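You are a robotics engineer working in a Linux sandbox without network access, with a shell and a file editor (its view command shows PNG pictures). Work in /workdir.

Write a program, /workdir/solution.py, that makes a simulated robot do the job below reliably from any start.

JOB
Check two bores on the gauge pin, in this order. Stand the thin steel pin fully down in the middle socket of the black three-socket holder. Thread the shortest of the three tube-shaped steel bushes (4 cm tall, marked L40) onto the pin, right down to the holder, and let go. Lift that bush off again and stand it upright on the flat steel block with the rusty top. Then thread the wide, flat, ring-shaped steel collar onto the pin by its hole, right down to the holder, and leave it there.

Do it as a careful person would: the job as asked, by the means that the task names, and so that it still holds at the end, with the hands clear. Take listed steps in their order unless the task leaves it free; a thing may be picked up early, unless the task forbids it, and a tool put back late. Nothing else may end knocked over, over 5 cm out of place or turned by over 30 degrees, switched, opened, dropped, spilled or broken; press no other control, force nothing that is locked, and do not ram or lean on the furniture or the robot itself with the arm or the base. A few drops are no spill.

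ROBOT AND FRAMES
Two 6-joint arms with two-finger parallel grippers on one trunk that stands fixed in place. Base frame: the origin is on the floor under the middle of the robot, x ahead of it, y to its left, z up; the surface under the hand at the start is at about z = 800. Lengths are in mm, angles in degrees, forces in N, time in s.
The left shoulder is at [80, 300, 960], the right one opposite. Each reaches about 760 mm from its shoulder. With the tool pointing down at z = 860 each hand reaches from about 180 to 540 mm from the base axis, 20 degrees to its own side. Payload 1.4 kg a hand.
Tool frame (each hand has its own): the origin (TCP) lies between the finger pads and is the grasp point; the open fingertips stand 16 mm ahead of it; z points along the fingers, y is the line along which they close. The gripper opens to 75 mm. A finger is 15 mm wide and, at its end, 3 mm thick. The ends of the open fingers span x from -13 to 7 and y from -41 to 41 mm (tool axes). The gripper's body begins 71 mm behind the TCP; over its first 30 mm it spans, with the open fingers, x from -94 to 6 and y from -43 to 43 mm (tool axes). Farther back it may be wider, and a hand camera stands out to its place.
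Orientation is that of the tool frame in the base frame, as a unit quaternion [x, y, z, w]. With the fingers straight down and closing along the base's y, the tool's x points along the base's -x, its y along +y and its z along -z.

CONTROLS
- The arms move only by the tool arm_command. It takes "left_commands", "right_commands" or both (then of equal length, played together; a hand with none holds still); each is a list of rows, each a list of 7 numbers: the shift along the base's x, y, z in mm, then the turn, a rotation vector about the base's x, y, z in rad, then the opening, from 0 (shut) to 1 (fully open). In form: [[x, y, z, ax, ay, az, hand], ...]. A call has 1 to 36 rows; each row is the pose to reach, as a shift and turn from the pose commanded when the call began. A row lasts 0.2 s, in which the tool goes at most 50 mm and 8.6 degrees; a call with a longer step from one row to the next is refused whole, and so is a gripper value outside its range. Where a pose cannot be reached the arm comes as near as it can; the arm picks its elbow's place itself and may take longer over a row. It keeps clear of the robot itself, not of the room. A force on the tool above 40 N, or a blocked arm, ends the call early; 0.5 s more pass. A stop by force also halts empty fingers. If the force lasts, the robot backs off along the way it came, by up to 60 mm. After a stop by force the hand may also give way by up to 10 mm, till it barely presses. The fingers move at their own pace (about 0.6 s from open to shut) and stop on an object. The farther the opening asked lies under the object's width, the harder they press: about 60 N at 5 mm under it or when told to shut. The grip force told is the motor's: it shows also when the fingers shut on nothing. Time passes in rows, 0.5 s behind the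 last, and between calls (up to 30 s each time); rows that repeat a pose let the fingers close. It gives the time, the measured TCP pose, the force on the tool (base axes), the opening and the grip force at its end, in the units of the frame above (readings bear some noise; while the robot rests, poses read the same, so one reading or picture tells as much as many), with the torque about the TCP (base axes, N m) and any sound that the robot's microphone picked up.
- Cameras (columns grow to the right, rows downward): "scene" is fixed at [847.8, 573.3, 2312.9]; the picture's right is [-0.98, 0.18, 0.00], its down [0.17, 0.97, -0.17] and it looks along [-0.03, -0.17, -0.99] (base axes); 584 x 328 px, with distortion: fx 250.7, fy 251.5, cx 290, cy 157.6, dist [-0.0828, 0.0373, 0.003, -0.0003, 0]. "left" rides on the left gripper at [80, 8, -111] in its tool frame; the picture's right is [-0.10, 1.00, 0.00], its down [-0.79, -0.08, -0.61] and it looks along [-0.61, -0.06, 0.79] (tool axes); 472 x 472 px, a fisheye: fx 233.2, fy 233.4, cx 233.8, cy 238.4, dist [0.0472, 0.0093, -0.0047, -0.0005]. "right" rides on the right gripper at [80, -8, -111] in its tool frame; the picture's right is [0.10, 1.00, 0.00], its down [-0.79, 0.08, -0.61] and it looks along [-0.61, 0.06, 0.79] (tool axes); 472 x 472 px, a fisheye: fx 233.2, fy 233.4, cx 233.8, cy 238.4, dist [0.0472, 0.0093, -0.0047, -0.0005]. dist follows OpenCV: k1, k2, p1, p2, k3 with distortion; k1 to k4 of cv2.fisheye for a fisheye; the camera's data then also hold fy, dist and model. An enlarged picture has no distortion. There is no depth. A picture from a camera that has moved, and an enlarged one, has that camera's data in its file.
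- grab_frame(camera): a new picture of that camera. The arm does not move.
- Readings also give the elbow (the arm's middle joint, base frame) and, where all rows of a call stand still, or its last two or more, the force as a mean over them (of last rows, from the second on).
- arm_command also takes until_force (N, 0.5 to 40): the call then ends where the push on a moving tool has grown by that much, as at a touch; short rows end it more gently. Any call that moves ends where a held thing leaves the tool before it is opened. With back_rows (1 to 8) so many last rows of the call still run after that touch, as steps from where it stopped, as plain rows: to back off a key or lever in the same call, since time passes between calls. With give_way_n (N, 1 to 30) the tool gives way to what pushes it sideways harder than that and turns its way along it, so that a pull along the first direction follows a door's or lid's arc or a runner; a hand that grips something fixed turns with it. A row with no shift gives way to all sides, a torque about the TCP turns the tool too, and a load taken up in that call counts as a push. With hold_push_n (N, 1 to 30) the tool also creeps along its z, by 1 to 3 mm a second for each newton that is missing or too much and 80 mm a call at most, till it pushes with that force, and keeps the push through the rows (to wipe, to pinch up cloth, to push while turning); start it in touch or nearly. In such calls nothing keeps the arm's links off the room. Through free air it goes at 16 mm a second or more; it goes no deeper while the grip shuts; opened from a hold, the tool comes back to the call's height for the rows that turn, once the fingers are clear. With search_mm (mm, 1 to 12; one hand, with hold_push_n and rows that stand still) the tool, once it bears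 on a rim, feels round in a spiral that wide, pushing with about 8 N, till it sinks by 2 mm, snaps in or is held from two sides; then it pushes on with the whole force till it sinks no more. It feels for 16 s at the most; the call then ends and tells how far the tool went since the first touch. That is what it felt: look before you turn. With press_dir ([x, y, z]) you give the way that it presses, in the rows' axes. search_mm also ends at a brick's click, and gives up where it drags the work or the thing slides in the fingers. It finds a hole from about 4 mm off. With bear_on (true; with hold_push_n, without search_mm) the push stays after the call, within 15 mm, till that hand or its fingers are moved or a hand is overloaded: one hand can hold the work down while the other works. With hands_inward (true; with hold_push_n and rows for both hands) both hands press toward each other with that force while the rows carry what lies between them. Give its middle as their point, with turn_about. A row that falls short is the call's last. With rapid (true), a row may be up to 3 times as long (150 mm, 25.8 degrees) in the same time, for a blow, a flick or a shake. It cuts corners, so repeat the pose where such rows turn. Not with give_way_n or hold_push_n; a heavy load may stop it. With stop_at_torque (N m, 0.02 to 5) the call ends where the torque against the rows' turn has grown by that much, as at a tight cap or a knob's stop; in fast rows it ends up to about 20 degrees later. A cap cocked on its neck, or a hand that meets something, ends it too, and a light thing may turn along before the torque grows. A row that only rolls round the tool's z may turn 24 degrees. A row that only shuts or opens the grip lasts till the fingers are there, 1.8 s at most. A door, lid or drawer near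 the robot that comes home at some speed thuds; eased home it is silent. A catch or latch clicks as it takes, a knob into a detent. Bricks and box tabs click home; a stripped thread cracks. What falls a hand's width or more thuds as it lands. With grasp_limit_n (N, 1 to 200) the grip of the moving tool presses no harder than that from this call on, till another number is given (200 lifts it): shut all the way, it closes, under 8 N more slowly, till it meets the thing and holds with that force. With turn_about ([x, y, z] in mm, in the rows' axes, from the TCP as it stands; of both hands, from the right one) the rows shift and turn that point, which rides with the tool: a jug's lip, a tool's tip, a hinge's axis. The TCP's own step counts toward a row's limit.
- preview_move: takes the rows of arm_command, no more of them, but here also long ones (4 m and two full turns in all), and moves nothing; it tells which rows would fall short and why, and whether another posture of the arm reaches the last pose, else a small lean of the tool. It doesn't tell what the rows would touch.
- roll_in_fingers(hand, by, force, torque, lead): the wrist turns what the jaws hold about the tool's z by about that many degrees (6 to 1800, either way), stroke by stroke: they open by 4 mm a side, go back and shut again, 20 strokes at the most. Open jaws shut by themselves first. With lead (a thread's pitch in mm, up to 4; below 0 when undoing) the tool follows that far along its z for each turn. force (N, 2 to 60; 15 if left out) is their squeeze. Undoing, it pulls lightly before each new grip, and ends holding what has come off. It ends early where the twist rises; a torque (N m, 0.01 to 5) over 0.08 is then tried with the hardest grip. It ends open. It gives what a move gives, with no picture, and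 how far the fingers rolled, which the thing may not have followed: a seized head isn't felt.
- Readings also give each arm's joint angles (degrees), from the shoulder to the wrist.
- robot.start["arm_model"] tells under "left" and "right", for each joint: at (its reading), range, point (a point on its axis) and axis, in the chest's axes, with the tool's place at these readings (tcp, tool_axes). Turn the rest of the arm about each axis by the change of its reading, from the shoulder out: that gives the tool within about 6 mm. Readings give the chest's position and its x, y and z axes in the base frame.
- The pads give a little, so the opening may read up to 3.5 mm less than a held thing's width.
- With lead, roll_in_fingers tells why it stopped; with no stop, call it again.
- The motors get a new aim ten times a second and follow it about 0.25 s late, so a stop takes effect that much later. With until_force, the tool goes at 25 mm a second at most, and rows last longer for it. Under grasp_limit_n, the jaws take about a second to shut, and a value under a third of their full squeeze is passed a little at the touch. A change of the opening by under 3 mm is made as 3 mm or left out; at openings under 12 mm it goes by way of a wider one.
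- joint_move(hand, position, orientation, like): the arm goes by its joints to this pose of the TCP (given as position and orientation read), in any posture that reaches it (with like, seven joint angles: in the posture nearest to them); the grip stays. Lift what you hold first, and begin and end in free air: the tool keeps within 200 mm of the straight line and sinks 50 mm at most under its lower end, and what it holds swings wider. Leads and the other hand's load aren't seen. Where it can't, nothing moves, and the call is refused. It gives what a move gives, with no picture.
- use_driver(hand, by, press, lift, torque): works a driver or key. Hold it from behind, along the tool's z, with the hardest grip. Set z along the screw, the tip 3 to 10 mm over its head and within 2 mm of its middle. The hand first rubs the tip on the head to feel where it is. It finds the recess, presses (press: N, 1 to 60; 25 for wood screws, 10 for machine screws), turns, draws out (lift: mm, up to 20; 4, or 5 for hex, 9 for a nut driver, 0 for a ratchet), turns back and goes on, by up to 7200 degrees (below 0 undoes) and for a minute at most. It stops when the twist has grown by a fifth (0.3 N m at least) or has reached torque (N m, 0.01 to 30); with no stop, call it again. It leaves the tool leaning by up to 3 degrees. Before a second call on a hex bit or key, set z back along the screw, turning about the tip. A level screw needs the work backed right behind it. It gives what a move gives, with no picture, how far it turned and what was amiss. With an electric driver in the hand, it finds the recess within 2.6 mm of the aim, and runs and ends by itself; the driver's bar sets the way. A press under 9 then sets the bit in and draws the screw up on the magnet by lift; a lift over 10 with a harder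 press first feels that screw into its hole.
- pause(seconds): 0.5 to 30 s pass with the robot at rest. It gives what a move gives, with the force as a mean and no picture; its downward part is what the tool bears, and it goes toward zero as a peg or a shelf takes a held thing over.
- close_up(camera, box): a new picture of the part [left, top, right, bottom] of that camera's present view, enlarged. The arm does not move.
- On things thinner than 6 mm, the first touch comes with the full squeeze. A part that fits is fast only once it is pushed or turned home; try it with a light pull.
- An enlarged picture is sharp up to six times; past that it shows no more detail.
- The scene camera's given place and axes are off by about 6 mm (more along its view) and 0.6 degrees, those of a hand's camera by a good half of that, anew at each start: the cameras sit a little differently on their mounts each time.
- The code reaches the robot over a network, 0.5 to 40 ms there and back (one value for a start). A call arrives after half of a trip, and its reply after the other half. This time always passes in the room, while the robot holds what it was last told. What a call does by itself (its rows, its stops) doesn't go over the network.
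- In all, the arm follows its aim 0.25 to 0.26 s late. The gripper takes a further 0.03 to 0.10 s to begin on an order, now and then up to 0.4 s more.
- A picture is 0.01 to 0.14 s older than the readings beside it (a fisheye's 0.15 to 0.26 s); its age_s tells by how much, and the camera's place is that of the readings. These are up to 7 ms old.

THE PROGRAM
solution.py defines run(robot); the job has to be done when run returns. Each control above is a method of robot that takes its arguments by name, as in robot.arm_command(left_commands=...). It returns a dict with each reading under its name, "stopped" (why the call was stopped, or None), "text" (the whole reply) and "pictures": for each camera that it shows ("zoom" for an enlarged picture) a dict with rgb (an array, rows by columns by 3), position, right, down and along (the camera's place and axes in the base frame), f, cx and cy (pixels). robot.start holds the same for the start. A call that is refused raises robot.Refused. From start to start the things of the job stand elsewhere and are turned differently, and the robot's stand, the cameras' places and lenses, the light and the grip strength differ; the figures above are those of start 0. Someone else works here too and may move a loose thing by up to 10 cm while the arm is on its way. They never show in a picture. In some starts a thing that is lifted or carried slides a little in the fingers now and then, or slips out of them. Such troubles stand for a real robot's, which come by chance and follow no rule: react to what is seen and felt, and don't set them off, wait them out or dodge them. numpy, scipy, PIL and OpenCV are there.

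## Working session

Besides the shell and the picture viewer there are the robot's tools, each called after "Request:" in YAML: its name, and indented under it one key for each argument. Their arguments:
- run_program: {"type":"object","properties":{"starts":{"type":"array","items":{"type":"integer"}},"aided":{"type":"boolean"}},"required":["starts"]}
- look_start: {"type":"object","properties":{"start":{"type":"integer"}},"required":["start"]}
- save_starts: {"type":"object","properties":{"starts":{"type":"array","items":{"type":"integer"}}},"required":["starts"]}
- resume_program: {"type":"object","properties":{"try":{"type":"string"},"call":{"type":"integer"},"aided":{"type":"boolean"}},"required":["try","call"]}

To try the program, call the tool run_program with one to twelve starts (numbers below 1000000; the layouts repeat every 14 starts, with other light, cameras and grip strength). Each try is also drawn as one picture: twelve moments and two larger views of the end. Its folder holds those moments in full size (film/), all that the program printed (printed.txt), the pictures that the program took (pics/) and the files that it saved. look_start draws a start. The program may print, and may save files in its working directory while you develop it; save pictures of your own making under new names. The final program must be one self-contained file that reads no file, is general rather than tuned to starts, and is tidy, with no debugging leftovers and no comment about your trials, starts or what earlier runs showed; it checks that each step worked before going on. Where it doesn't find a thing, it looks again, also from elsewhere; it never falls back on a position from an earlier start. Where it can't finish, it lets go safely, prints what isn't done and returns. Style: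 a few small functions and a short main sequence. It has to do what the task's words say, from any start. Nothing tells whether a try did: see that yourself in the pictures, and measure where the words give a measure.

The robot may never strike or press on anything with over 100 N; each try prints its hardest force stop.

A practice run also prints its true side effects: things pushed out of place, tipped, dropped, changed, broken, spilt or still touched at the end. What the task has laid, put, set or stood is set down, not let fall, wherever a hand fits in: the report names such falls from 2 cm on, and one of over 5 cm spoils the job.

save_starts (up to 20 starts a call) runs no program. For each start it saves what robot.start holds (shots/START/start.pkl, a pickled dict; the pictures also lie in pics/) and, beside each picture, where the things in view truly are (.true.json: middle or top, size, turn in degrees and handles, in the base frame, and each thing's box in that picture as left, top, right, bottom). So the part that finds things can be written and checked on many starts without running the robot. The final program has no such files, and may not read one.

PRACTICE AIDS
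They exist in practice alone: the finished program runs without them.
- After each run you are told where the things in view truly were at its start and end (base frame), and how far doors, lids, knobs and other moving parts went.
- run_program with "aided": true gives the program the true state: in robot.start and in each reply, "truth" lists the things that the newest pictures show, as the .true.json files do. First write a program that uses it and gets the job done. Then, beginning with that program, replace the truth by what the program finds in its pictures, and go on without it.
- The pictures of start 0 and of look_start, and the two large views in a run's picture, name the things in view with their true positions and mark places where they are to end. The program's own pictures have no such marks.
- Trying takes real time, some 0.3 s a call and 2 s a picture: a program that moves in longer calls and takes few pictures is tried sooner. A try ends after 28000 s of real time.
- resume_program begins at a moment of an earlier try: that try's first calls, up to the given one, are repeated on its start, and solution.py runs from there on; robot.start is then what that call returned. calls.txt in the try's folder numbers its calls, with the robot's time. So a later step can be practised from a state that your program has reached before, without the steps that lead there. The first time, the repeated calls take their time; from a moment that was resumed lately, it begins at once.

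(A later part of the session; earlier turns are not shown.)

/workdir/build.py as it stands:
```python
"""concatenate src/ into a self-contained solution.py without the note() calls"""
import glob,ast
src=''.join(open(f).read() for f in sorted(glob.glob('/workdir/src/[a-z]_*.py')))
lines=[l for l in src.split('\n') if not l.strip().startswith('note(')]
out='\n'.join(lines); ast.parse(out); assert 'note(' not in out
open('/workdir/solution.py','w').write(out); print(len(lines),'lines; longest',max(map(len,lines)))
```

Request:
run_program:
  starts: [315,99,317]

```text
start 315: the program ran to its end; ended at 114 s after 89 calls; force stops 0; side effects: none; picture: runs/053_start315/film.png
truly, at the start (base frame, mm): gauge pin middle [555.0, 142.0, 830.0], turned 12.0 degrees; middle pin socket top [430.0, 45.0, 806.0], turned -90.0 degrees; steel bush middle [584.0, -115.0, 820.0], turned -169.0 degrees; front middle pallet nest top [1473.0, 865.0, 820.0], turned -90.0 degrees; flat steel block middle [562.0, -17.0, 817.0], turned 91.0 degrees; steel collar middle [403.0, -188.0, 811.0], turned 89.0 degrees; steel bush middle [615.0, -260.0, 830.0], turned -84.0 degrees; field meter on key middle [599.0, -428.0, 841.0], slid to -0.0 (shut 0.0, open 2.0); flanged stub middle [615.0, 215.0, 822.0], turned -90.0 degrees; pin holder middle [430.0, 45.0, 815.0], turned -90.0 degrees; field meter middle [650.0, -390.0, 821.0], turned -90.0 degrees; steel bush middle [650.0, -180.0, 825.0], turned -92.0 degrees; wire brush middle [740.0, -275.0, 820.0], turned -88.0 degrees; demagnetiser switch middle [789.0, -344.0, 836.0], turned to -22.0 degrees (shut -22.0, open 22.0); tare key middle [703.0, 33.0, 850.0], slid to -0.0 (shut 0.0, open 2.0); grease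 tin middle [740.0, -80.0, 817.0], turned -90.0 degrees
truly, at the end (base frame, mm): gauge pin middle [428.0, 48.0, 836.0], turned -4.0 degrees; middle pin socket top [428.0, 48.0, 806.0], turned -93.0 degrees; steel bush middle [584.0, -115.0, 820.0], turned -169.0 degrees; front middle pallet nest top [1473.0, 865.0, 820.0], turned -90.0 degrees; flat steel block middle [562.0, -17.0, 817.0], turned 91.0 degrees; steel collar middle [403.0, -188.0, 811.0], turned 89.0 degrees; field meter on key middle [599.0, -428.0, 841.0], slid to -0.0 (shut 0.0, open 2.0); pin holder middle [428.0, 48.0, 815.0], turned -93.0 degrees; steel bush middle [615.0, -260.0, 830.0], turned -84.0 degrees; gauge on button middle [531.0, -688.0, 1093.0], slid to -0.0 (shut 0.0, open 4.0); gauge probe middle [565.0, -670.0, 1055.0], slid to 0.0 (shut 0.0, open 105.0); field meter middle [650.0, -390.0, 821.0], turned -90.0 degrees; flanged stub middle [615.0, 215.0, 822.0], turned -90.0 degrees
truly, parts that move: field meter on key slides from 0 (shut) to 2 (open) mm: -0 at the start, -0 to -0 on the way, -0 at the end; demagnetiser switch turns from -22 (shut) to 22 (open) degrees: -22 at the start, -22 to -22 on the way, -22 at the end; tare key slides from 0 (shut) to 2 (open) mm: -0 at the start, -0 to -0 on the way, -0 at the end; gauge probe slides from 0 (shut) to 105 (open) mm: 0 at the start, 0 to 0 on the way, 0 at the end; gauge on button slides from 0 (shut) to 4 (open) mm: -0 at the start, -0 to -0 on the way, -0 at the end
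Done.
198 89

start 99: the program ran to its end; ended at 162 s after 121 calls; force stops 0; side effects: none; picture: runs/053_start99/film.png
truly, at the start (base frame, mm): gauge pin middle [526.0, 228.0, 830.0], turned 148.0 degrees; middle pin socket top [380.0, 128.0, 806.0], turned -90.0 degrees; steel bush middle [458.0, -21.0, 820.0], turned -90.0 degrees; flat steel block middle [545.0, 38.0, 817.0], turned 102.0 degrees; steel collar middle [430.0, -97.0, 811.0], turned -124.0 degrees; field meter on key middle [549.0, -345.0, 841.0], slid to -0.0 (shut 0.0, open 2.0); flanged stub middle [565.0, 298.0, 822.0], turned -90.0 degrees; pin holder middle [380.0, 128.0, 815.0], turned -90.0 degrees; field meter middle [600.0, -307.0, 821.0], turned -90.0 degrees; steel bush middle [565.0, -177.0, 830.0], turned -84.0 degrees; steel bush middle [600.0, -97.0, 825.0], turned -92.0 degrees; wire brush middle [690.0, -192.0, 820.0], turned -88.0 degrees; tare key middle [653.0, 116.0, 850.0], slid to -0.0 (shut 0.0, open 2.0); demagnetiser switch middle [739.0, -344.0, 836.0], turned to -22.0 degrees (shut -22.0, open 22.0); height gauge middle [540.0, -670.0, 1047.0], turned -90.0 degrees; parts scale middle [783.0, 188.0, 834.0], turned -90.0 degrees
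truly, at the end (base frame, mm): gauge pin middle [370.0, 132.0, 836.0], turned 119.0 degrees; middle pin socket top [370.0, 132.0, 806.0], turned -88.0 degrees; steel bush middle [458.0, -21.0, 820.0], turned -90.0 degrees; flat steel block middle [545.0, 38.0, 817.0], turned 102.0 degrees; steel collar middle [430.0, -97.0, 811.0], turned -124.0 degrees; pin holder middle [370.0, 132.0, 815.0], turned -88.0 degrees; field meter on key middle [549.0, -345.0, 841.0], slid to -0.0 (shut 0.0, open 2.0); flanged stub middle [565.0, 298.0, 822.0], turned -90.0 degrees; gauge probe middle [515.0, -670.0, 1055.0], slid to 0.0 (shut 0.0, open 105.0); field meter middle [600.0, -307.0, 821.0], turned -90.0 degrees; gauge on button middle [481.0, -688.0, 1093.0], slid to -0.0 (shut 0.0, open 4.0); height gauge middle [540.0, -670.0, 1047.0], turned -90.0 degrees; steel bush middle [565.0, -177.0, 830.0], turned -84.0 degrees; gauge lever middle [460.0, -724.0, 1157.0], turned to 0.0 degrees (shut 0.0, open 70.0)
truly, parts that move: field meter on key slides from 0 (shut) to 2 (open) mm: -0 at the start, -0 to -0 on the way, -0 at the end; tare key slides from 0 (shut) to 2 (open) mm: -0 at the start, -0 to -0 on the way, -0 at the end; demagnetiser switch turns from -22 (shut) to 22 (open) degrees: -22 at the start, -22 to -22 on the way, -22 at the end; gauge probe slides from 0 (shut) to 105 (open) mm: 0 at the start, 0 to 0 on the way, 0 at the end; gauge on button slides from 0 (shut) to 4 (open) mm: -0 at the start, -0 to -0 on the way, -0 at the end; gauge lever turns from 0 (shut) to 70 (open) degrees: 0 at the start, 0 to 0 on the way, 0 at the end
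Trouble: the left arm was stopped: stopped in row 7 (left hand): the held thing left the tool; the commanded pose is now the measured one
Done.
262 121

start 317: the program ran to its end; ended at 106 s after 86 calls; force stops 0; side effects: none; picture: runs/053_start317/film.png
truly, at the start (base frame, mm): gauge pin middle [453.0, 156.0, 830.0], turned -3.0 degrees; middle pin socket top [419.0, 70.0, 806.0], turned -90.0 degrees; steel bush middle [516.0, -88.0, 820.0], turned 50.0 degrees; front middle pallet nest top [1523.0, 915.0, 820.0], turned -90.0 degrees; flat steel block middle [569.0, 71.0, 817.0], turned 85.0 degrees; steel collar middle [429.0, -204.0, 811.0], turned -91.0 degrees; field meter on key middle [588.0, -403.0, 841.0], slid to -0.0 (shut 0.0, open 2.0); steel bush middle [604.0, -235.0, 830.0], turned -84.0 degrees; flanged stub middle [604.0, 240.0, 822.0], turned -90.0 degrees; pin holder middle [419.0, 70.0, 815.0], turned -90.0 degrees; field meter middle [639.0, -365.0, 821.0], turned -90.0 degrees; steel bush middle [639.0, -155.0, 825.0], turned -92.0 degrees; wire brush middle [729.0, -250.0, 820.0], turned -88.0 degrees; tare key middle [692.0, 58.0, 850.0], slid to -0.0 (shut 0.0, open 2.0); height gauge middle [640.0, -620.0, 1047.0], turned -90.0 degrees; grease tin middle [729.0, -55.0, 817.0], turned -90.0 degrees
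truly, at the end (base frame, mm): gauge pin middle [414.0, 74.0, 836.0], turned -45.0 degrees; middle pin socket top [414.0, 74.0, 806.0], turned -90.0 degrees; steel bush middle [516.0, -88.0, 820.0], turned 50.0 degrees; front middle pallet nest top [1523.0, 915.0, 820.0], turned -90.0 degrees; flat steel block middle [569.0, 71.0, 817.0], turned 85.0 degrees; steel collar middle [429.0, -204.0, 811.0], turned -91.0 degrees; field meter on key middle [588.0, -403.0, 841.0], slid to -0.0 (shut 0.0, open 2.0); pin holder middle [414.0, 74.0, 815.0], turned -90.0 degrees; steel bush middle [604.0, -235.0, 830.0], turned -84.0 degrees; flanged stub middle [604.0, 240.0, 822.0], turned -90.0 degrees; field meter middle [639.0, -365.0, 821.0], turned -90.0 degrees
truly, parts that move: field meter on key slides from 0 (shut) to 2 (open) mm: -0 at the start, -0 to -0 on the way, -0 at the end; tare key slides from 0 (shut) to 2 (open) mm: -0 at the start, -0 to -0 on the way, -0 at the end; gauge probe slides from 0 (shut) to 105 (open) mm: 0 at the start, 0 to 0 on the way, 0 at the end
Done.
183 86
```

```bash
cd /workdir && cp tmp/final_051.py solution.py; grep -h -E "\] (sink|seat|TROUBLE)" runs/053*/notes.txt | cut -c1-110
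```

```text
[64 85s] sink [ 2.4  -2.28 -2.81] [-8.32  6.19] [-3.1  2.  -2.1]
[66 87s] sink [ 2.49 -2.16 -5.86] [-5.27  3.93] [-2.3  3.1 -1.3]
[68 89s] sink [  2.21  -1.93 -10.8 ] [-1.93  1.62] [-4.5  3.4 -1.6]
[70 91s] sink [  2.02  -1.93 -15.47] [-0.02  0.15] [-4.9  3.8 -1.5]
[72 93s] sink [  2.02  -1.94 -15.57] [-0.04  0.13] [-2.6  2.5  1.1]
[74 94s] sink [  1.98  -1.87 -18.85] [-0.27  0.25] [-0.9  1.3  2.1]
[76 96s] sink [  2.06  -1.96 -23.79] [-2.42  1.6 ] [ 3.1 -2.2  2.8]
[80 101s] seat pin 0.75 d[-1.4  0.6  1.1] r[ 0.3  0.4 -0. ]
[61 78s] sink [ 2.78 -2.09 -5.54] [-8.35  5.29] [-3.6  1.5 -1.2]
[63 79s] sink [ 2.51 -1.9  -8.74] [-5.11  3.09] [-3.9  2.2 -0.9]
[65 81s] sink [  2.42  -1.81 -14.07] [-1.91  1.01] [-7.9  4.5 -1.8]
[67 83s] sink [  2.07  -1.58 -17.91] [-0.58 -0.08] [-4.8  2.7 -0.5]
[69 85s] sink [  2.04  -1.59 -17.95] [-0.43  0.01] [-3.7  1.8  1.4]
[71 87s] sink [  1.99  -1.66 -18.15] [-0.18  0.3 ] [-4.   1.6  3. ]
[73 89s] sink [  1.87  -1.71 -24.34] [-1.4   1.68] [ 2.8 -3.1  5.3]
[77 93s] seat pin 0.58 d[-0.8  0.2  0.1] r[ 0.4  0.4 -0.4]
[31 46s] TROUBLE the left arm was stopped: stopped in row 7 (left hand): the held thing left the tool; the com
[94 132s] sink [ 2.97 -1.71 -3.32] [-10.01   4.78] [-3.3  1.6 -0.2]
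[96 134s] sink [ 2.79 -1.6  -6.36] [-6.71  2.69] [-3.1  1.3  0.2]
[98 136s] sink [  2.3   -1.35 -14.08] [-2.74  0.64] [-1.8  1.5 -1.2]
[100 138s] sink [  2.3   -1.28 -16.27] [-1.06  0.01] [-3.8  1.7 -0.4]
[102 140s] sink [  2.24  -1.36 -16.42] [-0.69  0.38] [-3.   1.6  3.1]
[104 142s] sink [  2.22  -1.31 -16.67] [-0.58  0.19] [-1.   0.3  5.5]
[106 143s] sink [  2.14  -1.52 -17.08] [-0.49  1.15] [ 0.4 -1.4  6.2]
[108 145s] sink [  2.22  -1.59 -24.33] [-1.62  1.81] [ 4.3 -1.8  4. ]
[112 150s] seat pin 0.75 d[-1.2  0.5  1. ] r[ 0.1  0.1 -0. ]
```

```bash
cd /workdir && cp -r src tmp/src_v11 && python build.py && cp solution.py tmp/final_054.py && python -m py_compile solution.py && (python -m pyflakes solution.py 2>&1 | head -5); grep -n -E "note\(|open\(|pickle|truth|/workdir|import " solution.py; diff tmp/final_046.py solution.py
```

```text
1257 lines; longest 109
python3.13: No module named pyflakes
8:from itertools import cycle, product
10:import cv2
11:import numpy as np
12:from scipy.spatial.transform import Rotation
832,839c832,837
<         things = [(shape, self.where(shape))]
<         if arm.held and load:
<             things.append((arm.held, arm.load))
<         view = arm.view(things, 8)
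<         seen = [track(view, s, where, wider=s is shape) for s, where in things]
<         if arm.held and load:
<             arm.grip = inv(arm.pose) @ seen[1]
<         arm.correct(seen[0], stood(shape, things[0][1], seen[0]))
---
>         where, held = self.where(shape), [(arm.held, arm.load)] if arm.held and load else []
>         view = arm.view([(shape, where), *held], 8)
>         seen = track(view, shape, where)
>         if held:
>             arm.grip = inv(arm.pose) @ track_held(view, arm, view.fit(arm.held, arm.load, (3, 2)))
>         arm.correct(seen, stood(shape, where, seen))
893,899c891,908
< def track(view, shape, guess, wider):
<     """A thing's pose near a guess; after a poor fit it may be sought more widely."""
<     quality, seen = view.find(shape, guess, (3, 2), 10, 20)
<     if wider and quality < 0.6:
<         other = view.find(shape, guess, (7, 3), 15, 100)
<         if other[0] > quality + 0.08:
<             quality, seen = other
---
> def track(view, shape, guess):
>     """A thing's pose near a guess; after a poor fit it is sought more widely."""
>     expected = view.find(shape, guess, (3, 2), 10, 20)
>     return choose(shape, expected, [view.find(shape, guess, (7, 3), 15, 100)] if expected[0] < 0.6 else [])
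> 
> 
> def track_held(view, arm, expected):
>     """The held thing's pose; it may have slid down from the expected fit, or swung between the pads."""
>     hand, angles = arm.pose, np.radians(range(-15, 16, 5))
>     swings = [swung(arm.load, hand[:3, 3], hand[:3, 1] * angle) for angle in angles]
>     starts = [start for slide in range(-6, 25, 3)
>               for start in view.seek(arm.held, [moved(at, -UP * slide) for at in swings], 4)[:1]]
>     return choose(arm.held, expected, [view.fit(arm.held, start, (4, 6)) for start in starts])
> 
> 
> def choose(shape, expected, others):
>     """The pose of the expected fit, unless another is clearly better."""
>     quality, seen = max([expected, *others], key=lambda fit: fit[0] + 0.08 * (fit is expected))
1042,1044c1051
<     quality, seen = view.find(arm.held, arm.load, (4, 6), 18)
<     if quality < FOUND:
<         raise Trouble(f"can't see the {arm.held.name} in the fingers")
---
>     seen = track_held(view, arm, view.find(arm.held, arm.load, (4, 6), 18))
1052a1060,1061
>     bench.look(arm, base)
>     offset = arm.offset  # it changes as far as the base is dragged along
1054d1062
<         bench.look(arm, base)
1058c1066
<         if push > 12:
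---
>         if push > 12 or norm((arm.offset - offset)[:2]) > 9:
1067a1076
>         bench.look(arm, base)
1073c1082
<     offset = arm.offset  # it changes as far as the holder is dragged along
---
>     offset = arm.offset
1076,1077c1085,1086
<         short, height = miss @ inward, -miss[2]
<         if height < -0.5 and short < 1 - height / 2:
---
>         short, height, drag = miss @ inward, -miss[2], norm(arm.offset - offset)
>         if height < -0.5 and (short < 1 - height / 2 or drag > 6):
1079c1088
<         if short < -0.8 or norm(arm.offset - offset) > 12:
---
>         if short < -0.8 or drag > 12:
1089c1098,1102
<     """Right the dipped pin about the socket's mouth and let it down."""
---
>     """Right the dipped pin about the socket's mouth and let it down.
> 
>     If it jams, its lean is misjudged; then its top is brought over the mouth instead.
>     """
>     aim, jammed = arm.load[2, 3], False
1091c1104
<         left = arm.load[2, 3] - floor
---
>         left, behind = arm.load[2, 3] - floor, arm.load[2, 3] - aim
1094c1107,1110
<         righting = turn_between(arm.load, righted(arm.load))
---
>         drop, jammed = min(drop, left + 1, 12 - behind), jammed or behind > 7
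>         aim -= drop
>         axis = carry(arm.load, UP * PIN.height) - mouth if jammed else arm.load[:3, 2]
>         righting = np.cross(axis, UP) / norm(axis)
1097c1113
<         arm.follow(*(moved(swung(arm.pose, mouth, righting * share), -UP * min(drop, left + 1) * share)
---
>         arm.follow(*(moved(swung(arm.pose, mouth, righting * share), -UP * drop * share)
```

Request:
run_program:
  starts: [400,401,402,403,404,405,406,407,408,409,410,411]

```text
start 400: the program ran to its end; ended at 416 s after 285 calls; force stops 0; side effects: none; picture: runs/054_start400/film.png
truly, at the start (base frame, mm): gauge pin middle [557.0, 298.0, 830.0], turned 126.0 degrees; middle pin socket top [480.0, 122.0, 806.0], turned -90.0 degrees; steel bush middle [551.0, 18.0, 820.0], turned -105.0 degrees; front middle pallet nest top [1523.0, 865.0, 820.0], turned -90.0 degrees; flat steel block middle [621.0, 142.0, 817.0], turned -100.0 degrees; steel collar middle [444.0, -54.0, 811.0], turned 82.0 degrees; field meter on key middle [649.0, -351.0, 841.0], slid to -0.0 (shut 0.0, open 2.0); steel bush middle [665.0, -183.0, 830.0], turned -84.0 degrees; field meter middle [700.0, -313.0, 821.0], turned -90.0 degrees; steel bush middle [700.0, -103.0, 825.0], turned -92.0 degrees; wire brush middle [790.0, -198.0, 820.0], turned -88.0 degrees; pin holder middle [480.0, 122.0, 815.0], turned -90.0 degrees; demagnetiser switch middle [839.0, -344.0, 836.0], turned to -22.0 degrees (shut -22.0, open 22.0); height gauge middle [640.0, -670.0, 1047.0], turned -90.0 degrees
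truly, at the end (base frame, mm): gauge pin middle [470.0, 126.0, 836.0], turned 103.0 degrees; middle pin socket top [471.0, 126.0, 806.0], turned -90.0 degrees; steel bush middle [621.0, 141.0, 855.0], turned -110.0 degrees; front middle pallet nest top [1523.0, 865.0, 820.0], turned -90.0 degrees; flat steel block middle [621.0, 142.0, 817.0], turned -100.0 degrees; steel collar middle [472.0, 125.0, 841.0], turned 46.0 degrees; pin holder middle [471.0, 126.0, 815.0], turned -90.0 degrees; field meter on key middle [649.0, -351.0, 841.0], slid to -0.0 (shut 0.0, open 2.0)
truly, parts that move: field meter on key slides from 0 (shut) to 2 (open) mm: -0 at the start, -0 to -0 on the way, -0 at the end; demagnetiser switch turns from -22 (shut) to 22 (open) degrees: -22 at the start, -22 to -22 on the way, -22 at the end; tare key slides from 0 (shut) to 2 (open) mm: -0 at the start, -0 to -0 on the way, -0 at the end
Trouble: lost sight of the collar
Done.

start 401: the program ran to its end; ended at 371 s after 232 calls; force stops 0; side effects: none; picture: runs/054_start401/film.png
truly, at the start (base frame, mm): gauge pin middle [453.0, 156.0, 830.0], turned -3.0 degrees; middle pin socket top [419.0, 70.0, 806.0], turned -90.0 degrees; steel bush middle [516.0, -88.0, 820.0], turned 50.0 degrees; front middle pallet nest top [1523.0, 915.0, 820.0], turned -90.0 degrees; flat steel block middle [569.0, 71.0, 817.0], turned 85.0 degrees; steel collar middle [429.0, -204.0, 811.0], turned -91.0 degrees; field meter on key middle [588.0, -403.0, 841.0], slid to -0.0 (shut 0.0, open 2.0); steel bush middle [604.0, -235.0, 830.0], turned -84.0 degrees; flanged stub middle [604.0, 240.0, 822.0], turned -90.0 degrees; pin holder middle [419.0, 70.0,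 815.0], turned -90.0 degrees; field meter middle [639.0, -365.0, 821.0], turned -90.0 degrees; steel bush middle [639.0, -155.0, 825.0], turned -92.0 degrees; wire brush middle [729.0, -250.0, 820.0], turned -88.0 degrees; tare key middle [692.0, 58.0, 850.0], slid to -0.0 (shut 0.0, open 2.0); height gauge middle [640.0, -620.0, 1047.0], turned -90.0 degrees; grease tin middle [729.0, -55.0, 817.0], turned -90.0 degrees
truly, at the end (base frame, mm): gauge pin middle [407.0, 80.0, 836.0], turned -46.0 degrees; middle pin socket top [407.0, 80.0, 806.0], turned -91.0 degrees; steel bush middle [569.0, 72.0, 855.0], turned 80.0 degrees; front middle pallet nest top [1523.0, 915.0, 820.0], turned -90.0 degrees; flat steel block middle [569.0, 71.0, 817.0], turned 85.0 degrees; steel collar middle [406.0, 80.0, 841.0], turned -28.0 degrees; field meter on key middle [588.0, -403.0, 841.0], slid to -0.0 (shut 0.0, open 2.0); pin holder middle [407.0, 80.0, 815.0], turned -91.0 degrees; steel bush middle [604.0, -235.0, 830.0], turned -84.0 degrees; field meter middle [639.0, -365.0, 821.0], turned -90.0 degrees; flanged stub middle [604.0, 240.0, 822.0], turned -90.0 degrees
truly, parts that move: field meter on key slides from 0 (shut) to 2 (open) mm: -0 at the start, -0 to -0 on the way, -0 at the end; tare key slides from 0 (shut) to 2 (open) mm: -0 at the start, -0 to -0 on the way, -0 at the end; gauge probe slides from 0 (shut) to 105 (open) mm: 0 at the start, 0 to 0 on the way, 0 at the end; demagnetiser switch turns from -22 (shut) to 22 (open) degrees: -22 at the start, -22 to -22 on the way, -22 at the end
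Done.

start 402: the program ran to its end; ended at 394 s after 263 calls; force stops 0; side effects: none; picture: runs/054_start402/film.png
truly, at the start (base frame, mm): gauge pin middle [487.0, 126.0, 830.0], turned 157.0 degrees; middle pin socket top [379.0, 20.0, 806.0], turned -90.0 degrees; steel bush middle [439.0, -8.0, 820.0], turned -91.0 degrees; front middle pallet nest top [1473.0, 865.0, 820.0], turned -90.0 degrees; flat steel block middle [542.0, -79.0, 817.0], turned -135.0 degrees; steel collar middle [402.0, -191.0, 811.0], turned 159.0 degrees; steel bush middle [564.0, -285.0, 830.0], turned -84.0 degrees; flanged stub middle [564.0, 190.0, 822.0], turned -90.0 degrees; steel bush middle [599.0, -205.0, 825.0], turned -92.0 degrees; field meter middle [599.0, -415.0, 821.0], turned -90.0 degrees; pin holder middle [379.0, 20.0, 815.0], turned -90.0 degrees; wire brush middle [689.0, -300.0, 820.0], turned -88.0 degrees; grease tin middle [689.0, -105.0, 817.0], turned -90.0 degrees; tare key middle [652.0, 8.0, 850.0], slid to -0.0 (shut 0.0, open 2.0); demagnetiser switch middle [789.0, -344.0, 836.0], turned to -22.0 degrees (shut -22.0, open 22.0); height gauge middle [590.0, -670.0, 1047.0], turned -90.0 degrees
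truly, at the end (base frame, mm): gauge pin middle [366.0, 28.0, 836.0], turned 137.0 degrees; middle pin socket top [367.0, 28.0, 806.0], turned -89.0 degrees; steel bush middle [543.0, -79.0, 855.0], turned -94.0 degrees; front middle pallet nest top [1473.0, 865.0, 820.0], turned -90.0 degrees; flat steel block middle [542.0, -79.0, 817.0], turned -135.0 degrees; steel collar middle [364.0, 29.0, 841.0], turned -130.0 degrees; steel bush middle [564.0, -285.0, 830.0], turned -84.0 degrees; field meter middle [599.0, -415.0, 821.0], turned -90.0 degrees; flanged stub middle [564.0, 190.0, 822.0], turned -90.0 degrees; pin holder middle [367.0, 28.0, 815.0], turned -89.0 degrees; steel bush middle [599.0, -205.0, 825.0], turned -92.0 degrees; gauge probe middle [565.0, -670.0, 1055.0], slid to 0.0 (shut 0.0, open 105.0)
truly, parts that move: tare key slides from 0 (shut) to 2 (open) mm: -0 at the start, -0 to -0 on the way, -0 at the end; demagnetiser switch turns from -22 (shut) to 22 (open) degrees: -22 at the start, -22 to -22 on the way, -22 at the end; gauge probe slides from 0 (shut) to 105 (open) mm: 0 at the start, 0 to 0 on the way, 0 at the end; field meter on key slides from 0 (shut) to 2 (open) mm: -0 at the start, -0 to -0 on the way, -0 at the end
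Done.

start 403: the program ran to its end; ended at 369 s after 256 calls; force stops 0; side effects: none; picture: runs/054_start403/film.png
truly, at the start (base frame, mm): gauge pin middle [448.0, 149.0, 830.0], turned -108.0 degrees; middle pin socket top [430.0, -34.0, 806.0], turned -90.0 degrees; steel bush middle [489.0, -189.0, 820.0], turned -4.0 degrees; front middle pallet nest top [1473.0, 865.0, 820.0], turned -90.0 degrees; flat steel block middle [543.0, -38.0, 817.0], turned 44.0 degrees; steel collar middle [376.0, -192.0, 811.0], turned -73.0 degrees; steel bush middle [615.0, -339.0, 830.0], turned -84.0 degrees; steel bush middle [650.0, -259.0, 825.0], turned -92.0 degrees; pin holder middle [430.0, -34.0, 815.0], turned -90.0 degrees; flanged stub middle [615.0, 136.0, 822.0], turned -90.0 degrees; field meter on key middle [599.0, -507.0, 841.0], slid to -0.0 (shut 0.0, open 2.0); field meter middle [650.0, -469.0, 821.0], turned -90.0 degrees; wire brush middle [740.0, -354.0, 820.0], turned -88.0 degrees; grease tin middle [740.0, -159.0, 817.0], turned -90.0 degrees; demagnetiser switch middle [789.0, -344.0, 836.0], turned to -22.0 degrees (shut -22.0, open 22.0); tare key middle [703.0, -46.0, 850.0], slid to -0.0 (shut 0.0, open 2.0)
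truly, at the end (base frame, mm): gauge pin middle [417.0, -22.0, 836.0], turned -127.0 degrees; middle pin socket top [417.0, -23.0, 806.0], turned -89.0 degrees; steel bush middle [543.0, -37.0, 855.0], turned 26.0 degrees; front middle pallet nest top [1473.0, 865.0, 820.0], turned -90.0 degrees; flat steel block middle [543.0, -38.0, 817.0], turned 44.0 degrees; steel collar middle [417.0, -22.0, 841.0], turned -13.0 degrees; steel bush middle [615.0, -339.0, 830.0], turned -84.0 degrees; gauge on button middle [531.0, -688.0, 1093.0], slid to -0.0 (shut 0.0, open 4.0); gauge probe middle [565.0, -670.0, 1055.0], slid to 0.0 (shut 0.0, open 105.0); field meter middle [650.0, -469.0, 821.0], turned -90.0 degrees
truly, parts that move: field meter on key slides from 0 (shut) to 2 (open) mm: -0 at the start, -0 to -0 on the way, -0 at the end; demagnetiser switch turns from -22 (shut) to 22 (open) degrees: -22 at the start, -22 to -22 on the way, -22 at the end; tare key slides from 0 (shut) to 2 (open) mm: -0 at the start, -0 to -0 on the way, -0 at the end; gauge probe slides from 0 (shut) to 105 (open) mm: 0 at the start, 0 to 0 on the way, 0 at the end; gauge on button slides from 0 (shut) to 4 (open) mm: -0 at the start, -0 to -0 on the way, -0 at the end
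Done.

start 404: the program ran to its end; ended at 362 s after 244 calls; force stops 0; side effects: none; picture: runs/054_start404/film.png
truly, at the start (base frame, mm): gauge pin middle [489.0, 211.0, 830.0], turned 60.0 degrees; middle pin socket top [426.0, 70.0, 806.0], turned -90.0 degrees; steel bush middle [522.0, -75.0, 820.0], turned 162.0 degrees; front middle pallet nest top [1523.0, 915.0, 820.0], turned -90.0 degrees; flat steel block middle [528.0, 111.0, 817.0], turned -104.0 degrees; steel collar middle [404.0, -151.0, 811.0], turned -111.0 degrees; field meter on key middle [595.0, -403.0, 841.0], slid to -0.0 (shut 0.0, open 2.0); steel bush middle [611.0, -235.0, 830.0], turned -84.0 degrees; flanged stub middle [611.0, 240.0, 822.0], turned -90.0 degrees; pin holder middle [426.0, 70.0, 815.0], turned -90.0 degrees; field meter middle [646.0, -365.0, 821.0], turned -90.0 degrees; steel bush middle [646.0, -155.0, 825.0], turned -92.0 degrees; wire brush middle [736.0, -250.0, 820.0], turned -88.0 degrees; tare key middle [699.0, 58.0, 850.0], slid to -0.0 (shut 0.0, open 2.0); height gauge middle [640.0, -620.0, 1047.0], turned -90.0 degrees; gauge probe middle [615.0, -620.0, 1055.0], slid to 0.0 (shut 0.0, open 105.0)
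truly, at the end (base frame, mm): gauge pin middle [418.0, 76.0, 836.0], turned 49.0 degrees; middle pin socket top [418.0, 76.0, 806.0], turned -89.0 degrees; steel bush middle [530.0, 110.0, 855.0], turned -169.0 degrees; front middle pallet nest top [1523.0, 915.0, 820.0], turned -90.0 degrees; flat steel block middle [528.0, 111.0, 817.0], turned -104.0 degrees; steel collar middle [419.0, 76.0, 841.0], turned -58.0 degrees; field meter on key middle [595.0, -403.0, 841.0], slid to -0.0 (shut 0.0, open 2.0); pin holder middle [418.0, 76.0, 815.0], turned -89.0 degrees; steel bush middle [611.0, -235.0, 830.0], turned -84.0 degrees; field meter middle [646.0, -365.0, 821.0], turned -90.0 degrees; flanged stub middle [611.0, 240.0, 822.0], turned -90.0 degrees
truly, parts that move: field meter on key slides from 0 (shut) to 2 (open) mm: -0 at the start, -0 to -0 on the way, -0 at the end; tare key slides from 0 (shut) to 2 (open) mm: -0 at the start, -0 to -0 on the way, -0 at the end; gauge probe slides from 0 (shut) to 105 (open) mm: 0 at the start, 0 to 0 on the way, 0 at the end; demagnetiser switch turns from -22 (shut) to 22 (open) degrees: -22 at the start, -22 to -22 on the way, -22 at the end
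Done.

start 405: the program ran to its end; ended at 355 s after 233 calls; force stops 0; side effects: none; picture: runs/054_start405/film.png
truly, at the start (base frame, mm): gauge pin middle [495.0, 127.0, 830.0], turned -130.0 degrees; middle pin socket top [430.0, 73.0, 806.0], turned -90.0 degrees; steel bush middle [497.0, -87.0, 820.0], turned -17.0 degrees; front middle pallet nest top [1473.0, 865.0, 820.0], turned -90.0 degrees; flat steel block middle [607.0, -7.0, 817.0], turned 132.0 degrees; steel collar middle [469.0, -168.0, 811.0], turned -24.0 degrees; field meter on key middle [599.0, -400.0, 841.0], slid to -0.0 (shut 0.0, open 2.0); flanged stub middle [615.0, 243.0, 822.0], turned -90.0 degrees; steel bush middle [615.0, -232.0, 830.0], turned -84.0 degrees; pin holder middle [430.0, 73.0, 815.0], turned -90.0 degrees; field meter middle [650.0, -362.0, 821.0], turned -90.0 degrees; steel bush middle [650.0, -152.0, 825.0], turned -92.0 degrees; wire brush middle [740.0, -247.0, 820.0], turned -88.0 degrees; tare key middle [703.0, 61.0, 850.0], slid to -0.0 (shut 0.0, open 2.0); demagnetiser switch middle [789.0, -344.0, 836.0], turned to -22.0 degrees (shut -22.0, open 22.0); height gauge middle [590.0, -670.0, 1047.0], turned -90.0 degrees
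truly, at the end (base frame, mm): gauge pin middle [417.0, 76.0, 836.0], turned -136.0 degrees; middle pin socket top [418.0, 77.0, 806.0], turned -91.0 degrees; steel bush middle [608.0, -9.0, 855.0], turned -20.0 degrees; front middle pallet nest top [1473.0, 865.0, 820.0], turned -90.0 degrees; flat steel block middle [607.0, -7.0, 817.0], turned 132.0 degrees; steel collar middle [417.0, 76.0, 841.0], turned 34.0 degrees; field meter on key middle [599.0, -400.0, 841.0], slid to -0.0 (shut 0.0, open 2.0); pin holder middle [418.0, 77.0, 815.0], turned -91.0 degrees; flanged stub middle [615.0, 243.0, 822.0], turned -90.0 degrees; steel bush middle [615.0, -232.0, 830.0], turned -84.0 degrees; gauge on button middle [531.0, -688.0, 1093.0], slid to -0.0 (shut 0.0, open 4.0); field meter middle [650.0, -362.0, 821.0], turned -90.0 degrees; gauge probe middle [565.0, -670.0, 1055.0], slid to 0.0 (shut 0.0, open 105.0)
truly, parts that move: field meter on key slides from 0 (shut) to 2 (open) mm: -0 at the start, -0 to -0 on the way, -0 at the end; tare key slides from 0 (shut) to 2 (open) mm: -0 at the start, -0 to -0 on the way, -0 at the end; demagnetiser switch turns from -22 (shut) to 22 (open) degrees: -22 at the start, -22 to -22 on the way, -22 at the end; gauge probe slides from 0 (shut) to 105 (open) mm: 0 at the start, 0 to 0 on the way, 0 at the end; gauge on button slides from 0 (shut) to 4 (open) mm: -0 at the start, -0 to -0 on the way, -0 at the end
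Done.

start 406: the program ran to its end; ended at 110 s after 84 calls; force stops 15, the hardest at 40 N; side effects: none; picture: runs/054_start406/film.png
truly, at the start (base frame, mm): gauge pin middle [478.0, 142.0, 830.0], turned 94.0 degrees; middle pin socket top [430.0, 118.0, 806.0], turned -90.0 degrees; steel bush middle [485.0, 2.0, 820.0], turned -141.0 degrees; front middle pallet nest top [1473.0, 865.0, 820.0], turned -90.0 degrees; flat steel block middle [573.0, 157.0, 817.0], turned 96.0 degrees; steel collar middle [339.0, -143.0, 811.0], turned 75.0 degrees; pin holder middle [430.0, 118.0, 815.0], turned -90.0 degrees; field meter on key middle [599.0, -355.0, 841.0], slid to -0.0 (shut 0.0, open 2.0); flanged stub middle [615.0, 288.0, 822.0], turned -90.0 degrees; steel bush middle [615.0, -187.0, 830.0], turned -84.0 degrees; field meter middle [650.0, -317.0, 821.0], turned -90.0 degrees; steel bush middle [650.0, -107.0, 825.0], turned -92.0 degrees; wire brush middle [740.0, -202.0, 820.0], turned -88.0 degrees; tare key middle [703.0, 106.0, 850.0], slid to -0.0 (shut 0.0, open 2.0); demagnetiser switch middle [789.0, -344.0, 836.0], turned to -22.0 degrees (shut -22.0, open 22.0); height gauge middle [590.0, -670.0, 1047.0], turned -90.0 degrees
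truly, at the end (base frame, mm): gauge pin middle [478.0, 142.0, 830.0], turned 94.0 degrees; middle pin socket top [430.0, 118.0, 806.0], turned -90.0 degrees; steel bush middle [485.0, 2.0, 820.0], turned -141.0 degrees; front middle pallet nest top [1473.0, 865.0, 820.0], turned -90.0 degrees; flat steel block middle [573.0, 157.0, 817.0], turned 96.0 degrees; steel collar middle [339.0, -143.0, 811.0], turned 75.0 degrees; pin holder middle [430.0, 118.0, 815.0], turned -90.0 degrees; field meter on key middle [599.0, -355.0, 841.0], slid to -0.0 (shut 0.0, open 2.0); gauge zero button middle [531.0, -652.0, 1093.0], slid to -0.0 (shut 0.0, open 4.0); flanged stub middle [615.0, 288.0, 822.0], turned -90.0 degrees; gauge on button middle [531.0, -688.0, 1093.0], slid to -0.0 (shut 0.0, open 4.0); gauge probe middle [565.0, -670.0, 1055.0], slid to 0.0 (shut 0.0, open 105.0)
truly, parts that move: field meter on key slides from 0 (shut) to 2 (open) mm: -0 at the start, -0 to -0 on the way, -0 at the end; tare key slides from 0 (shut) to 2 (open) mm: -0 at the start, -0 to -0 on the way, -0 at the end; demagnetiser switch turns from -22 (shut) to 22 (open) degrees: -22 at the start, -22 to -22 on the way, -22 at the end; gauge probe slides from 0 (shut) to 105 (open) mm: 0 at the start, 0 to 0 on the way, 0 at the end; gauge zero button slides from 0 (shut) to 4 (open) mm: -0 at the start, -0 to -0 on the way, -0 at the end; gauge on button slides from 0 (shut) to 4 (open) mm: -0 at the start, -0 to -0 on the way, -0 at the end
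w the measured one
Trouble: the left arm was stopped: stopped in row 3 (left hand): the force on the tool passed its limit at 40 N (the readings are from after the stop); the commanded pose is now the measured one
Trouble: the left arm was stopped: stopped in row 3 (left hand): the force on the tool passed its limit at 40 N (the readings are from after the stop); the commanded pose is now the measured one
Trouble: the left arm was stopped: stopped in row 2 (left hand): the force on the tool passed its limit at 40 N (the readings are from after the stop); the commanded pose is now the measured one
Trouble: the left arm was stopped: stopped in row 4 (left hand): the force on the tool passed its limit at 40 N (the readings are from after the stop); the commanded pose is now the measured one
Trouble: the left arm was stopped: stopped in row 3 (left hand): the force on the tool passed its limit at 40 N (the readings are from after the stop); the commanded pose is now the measured one
Trouble: the left arm was stopped: stopped in row 4 (left hand): the force on the tool passed its limit at 40 N (the readings are from after the stop); the commanded pose is now the measured one
Trouble: the left arm was stopped: stopped in row 3 (left hand): the force on the tool passed its limit at 40 N (the readings are from after the stop); the commanded pose is now the measured one
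Trouble: the left arm was stopped: stopped in row 3 (left hand): the force on the tool passed its limit at 40 N (the readings are from after the stop); the commanded pose is now the measured one
Trouble: the left arm was stopped: stopped in row 2 (left hand): the force on the tool passed its limit at 40 N (the readings are from after the stop); the commanded pose is now the measured one
Trouble: the left arm was stopped: stopped in row 2 (left hand): the force on the tool passed its limit at 40 N (the readings are from after the stop); the commanded pose is now the measured one
Trouble: the left arm was stopped: stopped in row 4 (left hand): the force on the tool passed its limit at 40 N (the readings are from after the stop); the commanded pose is now the measured one
Trouble: the left arm was stopped: stopped in row 2 (left hand): the force on the tool passed its limit at 40 N (the readings are from after the stop); the commanded pose is now the measured one
Not done: stand the pin in the middle socket; thread the L40 bush onto the pin; stand that bush on the block; thread the collar onto the pin

start 407: the program ran to its end; ended at 373 s after 236 calls; force stops 0; side effects: none; picture: runs/054_start407/film.png
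truly, at the start (base frame, mm): gauge pin middle [526.0, 228.0, 830.0], turned 148.0 degrees; middle pin socket top [380.0, 128.0, 806.0], turned -90.0 degrees; steel bush middle [458.0, -21.0, 820.0], turned -90.0 degrees; front middle pallet nest top [1423.0, 865.0, 820.0], turned -90.0 degrees; flat steel block middle [545.0, 38.0, 817.0], turned 102.0 degrees; steel collar middle [430.0, -97.0, 811.0], turned -124.0 degrees; field meter on key middle [549.0, -345.0, 841.0], slid to -0.0 (shut 0.0, open 2.0); flanged stub middle [565.0, 298.0, 822.0], turned -90.0 degrees; pin holder middle [380.0, 128.0, 815.0], turned -90.0 degrees; field meter middle [600.0, -307.0, 821.0], turned -90.0 degrees; steel bush middle [565.0, -177.0, 830.0], turned -84.0 degrees; steel bush middle [600.0, -97.0, 825.0], turned -92.0 degrees; wire brush middle [690.0, -192.0, 820.0], turned -88.0 degrees; tare key middle [653.0, 116.0, 850.0], slid to -0.0 (shut 0.0, open 2.0); demagnetiser switch middle [739.0, -344.0, 836.0], turned to -22.0 degrees (shut -22.0, open 22.0); height gauge middle [540.0, -670.0, 1047.0], turned -90.0 degrees
truly, at the end (base frame, mm): gauge pin middle [366.0, 132.0, 836.0], turned 130.0 degrees; middle pin socket top [366.0, 132.0, 806.0], turned -92.0 degrees; steel bush middle [546.0, 39.0, 855.0], turned -100.0 degrees; front middle pallet nest top [1423.0, 865.0, 820.0], turned -90.0 degrees; flat steel block middle [545.0, 38.0, 817.0], turned 102.0 degrees; steel collar middle [366.0, 132.0, 841.0], turned -72.0 degrees; pin holder middle [366.0, 132.0, 815.0], turned -92.0 degrees; field meter on key middle [549.0, -345.0, 841.0], slid to -0.0 (shut 0.0, open 2.0); flanged stub middle [565.0, 298.0, 822.0], turned -90.0 degrees; gauge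 zero button middle [481.0, -652.0, 1093.0], slid to -0.0 (shut 0.0, open 4.0); gauge probe middle [515.0, -670.0, 1055.0], slid to 0.0 (shut 0.0, open 105.0); gauge on button middle [481.0, -688.0, 1093.0], slid to -0.0 (shut 0.0, open 4.0); field meter middle [600.0, -307.0, 821.0], turned -90.0 degrees; height gauge middle [540.0, -670.0, 1047.0], turned -90.0 degrees; steel bush middle [565.0, -177.0, 830.0], turned -84.0 degrees; gauge lever middle [460.0, -724.0, 1157.0], turned to 0.0 degrees (shut 0.0, open 70.0)
truly, parts that move: field meter on key slides from 0 (shut) to 2 (open) mm: -0 at the start, -0 to -0 on the way, -0 at the end; tare key slides from 0 (shut) to 2 (open) mm: -0 at the start, -0 to -0 on the way, -0 at the end; demagnetiser switch turns from -22 (shut) to 22 (open) degrees: -22 at the start, -22 to -22 on the way, -22 at the end; gauge zero button slides from 0 (shut) to 4 (open) mm: -0 at the start, -0 to -0 on the way, -0 at the end; gauge probe slides from 0 (shut) to 105 (open) mm: 0 at the start, 0 to 0 on the way, 0 at the end; gauge on button slides from 0 (shut) to 4 (open) mm: -0 at the start, -0 to -0 on the way, -0 at the end; gauge lever turns from 0 (shut) to 70 (open) degrees: 0 at the start, 0 to 0 on the way, 0 at the end
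Done.

start 408: the program ran to its end; ended at 407 s after 263 calls; force stops 0; side effects: none; picture: runs/054_start408/film.png
truly, at the start (base frame, mm): gauge pin middle [447.0, 123.0, 830.0], turned -3.0 degrees; middle pin socket top [380.0, 11.0, 806.0], turned -90.0 degrees; steel bush middle [545.0, -68.0, 820.0], turned -77.0 degrees; front middle pallet nest top [1423.0, 815.0, 820.0], turned -90.0 degrees; flat steel block middle [485.0, 27.0, 817.0], turned -74.0 degrees; steel collar middle [395.0, -267.0, 811.0], turned -177.0 degrees; steel bush middle [565.0, -294.0, 830.0], turned -84.0 degrees; flanged stub middle [565.0, 181.0, 822.0], turned -90.0 degrees; steel bush middle [600.0, -214.0, 825.0], turned -92.0 degrees; field meter middle [600.0, -424.0, 821.0], turned -90.0 degrees; pin holder middle [380.0, 11.0, 815.0], turned -90.0 degrees; wire brush middle [690.0, -309.0, 820.0], turned -88.0 degrees; grease tin middle [690.0, -114.0, 817.0], turned -90.0 degrees; demagnetiser switch middle [739.0, -394.0, 836.0], turned to -22.0 degrees (shut -22.0, open 22.0); tare key middle [653.0, -1.0, 850.0], slid to -0.0 (shut 0.0, open 2.0)
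truly, at the end (base frame, mm): gauge pin middle [370.0, 21.0, 836.0], turned -22.0 degrees; middle pin socket top [370.0, 21.0, 806.0], turned -89.0 degrees; steel bush middle [487.0, 27.0, 855.0], turned -40.0 degrees; front middle pallet nest top [1423.0, 815.0, 820.0], turned -90.0 degrees; flat steel block middle [485.0, 27.0, 817.0], turned -74.0 degrees; steel collar middle [369.0, 20.0, 841.0], turned -107.0 degrees; field meter on key middle [549.0, -462.0, 841.0], slid to -0.0 (shut 0.0, open 2.0); steel bush middle [565.0, -294.0, 830.0], turned -84.0 degrees; field meter middle [600.0, -424.0, 821.0], turned -90.0 degrees; gauge zero button middle [481.0, -702.0, 1093.0], slid to -0.0 (shut 0.0, open 4.0); flanged stub middle [565.0, 181.0, 822.0], turned -90.0 degrees; steel bush middle [600.0, -214.0, 825.0], turned -92.0 degrees; pin holder middle [370.0, 21.0, 815.0], turned -89.0 degrees; gauge probe middle [515.0, -720.0, 1055.0], slid to 0.0 (shut 0.0, open 105.0); gauge on button middle [481.0, -738.0, 1093.0], slid to -0.0 (shut 0.0, open 4.0)
truly, parts that move: demagnetiser switch turns from -22 (shut) to 22 (open) degrees: -22 at the start, -22 to -22 on the way, -22 at the end; tare key slides from 0 (shut) to 2 (open) mm: -0 at the start, -0 to -0 on the way, -0 at the end; gauge probe slides from 0 (shut) to 105 (open) mm: 0 at the start, 0 to 0 on the way, 0 at the end; field meter on key slides from 0 (shut) to 2 (open) mm: -0 at the start, -0 to -0 on the way, -0 at the end; gauge zero button slides from 0 (shut) to 4 (open) mm: -0 at the start, -0 to -0 on the way, -0 at the end; gauge on button slides from 0 (shut) to 4 (open) mm: -0 at the start, -0 to -0 on the way, -0 at the end
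Trouble: the bush L40 is not where it seemed to be
Done.

start 409: the program ran to its end; ended at 355 s after 236 calls; force stops 0; side effects: none; picture: runs/054_start409/film.png
truly, at the start (base frame, mm): gauge pin middle [572.0, 290.0, 830.0], turned -88.0 degrees; middle pin socket top [480.0, 133.0, 806.0], turned -90.0 degrees; steel bush middle [645.0, -31.0, 820.0], turned -84.0 degrees; front middle pallet nest top [1523.0, 865.0, 820.0], turned -90.0 degrees; flat steel block middle [559.0, 157.0, 817.0], turned 73.0 degrees; steel collar middle [488.0, -17.0, 811.0], turned -76.0 degrees; field meter on key middle [649.0, -340.0, 841.0], slid to -0.0 (shut 0.0, open 2.0); steel bush middle [665.0, -172.0, 830.0], turned -84.0 degrees; field meter middle [700.0, -302.0, 821.0], turned -90.0 degrees; steel bush middle [700.0, -92.0, 825.0], turned -92.0 degrees; wire brush middle [790.0, -187.0, 820.0], turned -88.0 degrees; pin holder middle [480.0, 133.0, 815.0], turned -90.0 degrees; demagnetiser switch middle [839.0, -344.0, 836.0], turned to -22.0 degrees (shut -22.0, open 22.0)
truly, at the end (base frame, mm): gauge pin middle [469.0, 138.0, 836.0], turned -108.0 degrees; middle pin socket top [469.0, 138.0, 806.0], turned -89.0 degrees; steel bush middle [560.0, 157.0, 855.0], turned -65.0 degrees; front middle pallet nest top [1523.0, 865.0, 820.0], turned -90.0 degrees; flat steel block middle [559.0, 157.0, 817.0], turned 73.0 degrees; steel collar middle [471.0, 137.0, 841.0], turned -65.0 degrees; pin holder middle [469.0, 138.0, 815.0], turned -89.0 degrees; field meter on key middle [649.0, -340.0, 841.0], slid to -0.0 (shut 0.0, open 2.0)
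truly, parts that move: field meter on key slides from 0 (shut) to 2 (open) mm: -0 at the start, -0 to -0 on the way, -0 at the end; demagnetiser switch turns from -22 (shut) to 22 (open) degrees: -22 at the start, -22 to -22 on the way, -22 at the end; tare key slides from 0 (shut) to 2 (open) mm: -0 at the start, -0 to -0 on the way, -0 at the end
Done.

start 410: the program ran to its end; ended at 354 s after 233 calls; force stops 0; side effects: none; picture: runs/054_start410/film.png
truly, at the start (base frame, mm): gauge pin middle [390.0, 141.0, 830.0], turned 141.0 degrees; middle pin socket top [358.0, 20.0, 806.0], turned -90.0 degrees; steel bush middle [410.0, -190.0, 820.0], turned 115.0 degrees; front middle pallet nest top [1473.0, 865.0, 820.0], turned -90.0 degrees; flat steel block middle [540.0, 28.0, 817.0], turned 112.0 degrees; steel collar middle [362.0, -95.0, 811.0], turned 103.0 degrees; steel bush middle [543.0, -285.0, 830.0], turned -84.0 degrees; flanged stub middle [543.0, 190.0, 822.0], turned -90.0 degrees; field meter on key middle [527.0, -453.0, 841.0], slid to -0.0 (shut 0.0, open 2.0); steel bush middle [578.0, -205.0, 825.0], turned -92.0 degrees; field meter middle [578.0, -415.0, 821.0], turned -90.0 degrees; wire brush middle [668.0, -300.0, 820.0], turned -88.0 degrees; pin holder middle [358.0, 20.0, 815.0], turned -90.0 degrees; grease tin middle [668.0, -105.0, 817.0], turned -90.0 degrees; tare key middle [631.0, 8.0, 850.0], slid to -0.0 (shut 0.0, open 2.0); demagnetiser switch middle [789.0, -344.0, 836.0], turned to -22.0 degrees (shut -22.0, open 22.0)
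truly, at the end (base frame, mm): gauge pin middle [347.0, 21.0, 836.0], turned 124.0 degrees; middle pin socket top [347.0, 22.0, 806.0], turned -90.0 degrees; steel bush middle [540.0, 29.0, 855.0], turned 132.0 degrees; front middle pallet nest top [1473.0, 865.0, 820.0], turned -90.0 degrees; flat steel block middle [540.0, 28.0, 817.0], turned 112.0 degrees; steel collar middle [348.0, 23.0, 841.0], turned 72.0 degrees; field meter on key middle [527.0, -453.0, 841.0], slid to -0.0 (shut 0.0, open 2.0); steel bush middle [543.0, -285.0, 830.0], turned -84.0 degrees; field meter middle [578.0, -415.0, 821.0], turned -90.0 degrees; flanged stub middle [543.0, 190.0, 822.0], turned -90.0 degrees; gauge zero button middle [531.0, -652.0, 1093.0], slid to -0.0 (shut 0.0, open 4.0); steel bush middle [578.0, -205.0, 825.0], turned -92.0 degrees; pin holder middle [347.0, 22.0, 815.0], turned -90.0 degrees; gauge on button middle [531.0, -688.0, 1093.0], slid to -0.0 (shut 0.0, open 4.0); gauge probe middle [565.0, -670.0, 1055.0], slid to 0.0 (shut 0.0, open 105.0)
truly, parts that move: field meter on key slides from 0 (shut) to 2 (open) mm: -0 at the start, -0 to -0 on the way, -0 at the end; tare key slides from 0 (shut) to 2 (open) mm: -0 at the start, -0 to -0 on the way, -0 at the end; demagnetiser switch turns from -22 (shut) to 22 (open) degrees: -22 at the start, -22 to -22 on the way, -22 at the end; gauge probe slides from 0 (shut) to 105 (open) mm: 0 at the start, 0 to 0 on the way, 0 at the end; gauge zero button slides from 0 (shut) to 4 (open) mm: -0 at the start, -0 to -0 on the way, -0 at the end; gauge on button slides from 0 (shut) to 4 (open) mm: -0 at the start, -0 to -0 on the way, -0 at the end
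Done.

start 411: the program ran to its end; ended at 364 s after 244 calls; force stops 0; side effects: none; picture: runs/054_start411/film.png
truly, at the start (base frame, mm): gauge pin middle [471.0, 229.0, 830.0], turned 108.0 degrees; middle pin socket top [380.0, 46.0, 806.0], turned -90.0 degrees; steel bush middle [456.0, -27.0, 820.0], turned 50.0 degrees; front middle pallet nest top [1423.0, 815.0, 820.0], turned -90.0 degrees; flat steel block middle [483.0, 77.0, 817.0], turned -44.0 degrees; steel collar middle [404.0, -105.0, 811.0], turned 5.0 degrees; steel bush middle [565.0, -259.0, 830.0], turned -84.0 degrees; flanged stub middle [565.0, 216.0, 822.0], turned -90.0 degrees; field meter middle [600.0, -389.0, 821.0], turned -90.0 degrees; steel bush middle [600.0, -179.0, 825.0], turned -92.0 degrees; pin holder middle [380.0, 46.0, 815.0], turned -90.0 degrees; wire brush middle [690.0, -274.0, 820.0], turned -88.0 degrees; demagnetiser switch middle [739.0, -394.0, 836.0], turned to -22.0 degrees (shut -22.0, open 22.0); tare key middle [653.0, 34.0, 850.0], slid to -0.0 (shut 0.0, open 2.0); grease tin middle [690.0, -79.0, 817.0], turned -90.0 degrees; parts scale middle [783.0, 106.0, 834.0], turned -90.0 degrees
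truly, at the end (base frame, mm): gauge pin middle [370.0, 55.0, 836.0], turned 81.0 degrees; middle pin socket top [370.0, 55.0, 806.0], turned -89.0 degrees; steel bush middle [485.0, 76.0, 855.0], turned 74.0 degrees; front middle pallet nest top [1423.0, 815.0, 820.0], turned -90.0 degrees; flat steel block middle [483.0, 77.0, 817.0], turned -44.0 degrees; steel collar middle [368.0, 56.0, 841.0], turned 54.0 degrees; field meter on key middle [549.0, -427.0, 841.0], slid to -0.0 (shut 0.0, open 2.0); steel bush middle [565.0, -259.0, 830.0], turned -84.0 degrees; field meter middle [600.0, -389.0, 821.0], turned -90.0 degrees; pin holder middle [370.0, 55.0, 815.0], turned -89.0 degrees; flanged stub middle [565.0, 216.0, 822.0], turned -90.0 degrees; gauge zero button middle [481.0, -702.0, 1093.0], slid to -0.0 (shut 0.0, open 4.0); gauge probe middle [515.0, -720.0, 1055.0], slid to 0.0 (shut 0.0, open 105.0); gauge on button middle [481.0, -738.0, 1093.0], slid to -0.0 (shut 0.0, open 4.0)
truly, parts that move: demagnetiser switch turns from -22 (shut) to 22 (open) degrees: -22 at the start, -22 to -22 on the way, -22 at the end; tare key slides from 0 (shut) to 2 (open) mm: -0 at the start, -0 to -0 on the way, -0 at the end; gauge probe slides from 0 (shut) to 105 (open) mm: 0 at the start, 0 to 0 on the way, 0 at the end; field meter on key slides from 0 (shut) to 2 (open) mm: -0 at the start, -0 to -0 on the way, -0 at the end; gauge zero button slides from 0 (shut) to 4 (open) mm: -0 at the start, -0 to -0 on the way, -0 at the end; gauge on button slides from 0 (shut) to 4 (open) mm: -0 at the start, -0 to -0 on the way, -0 at the end
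Done.
```

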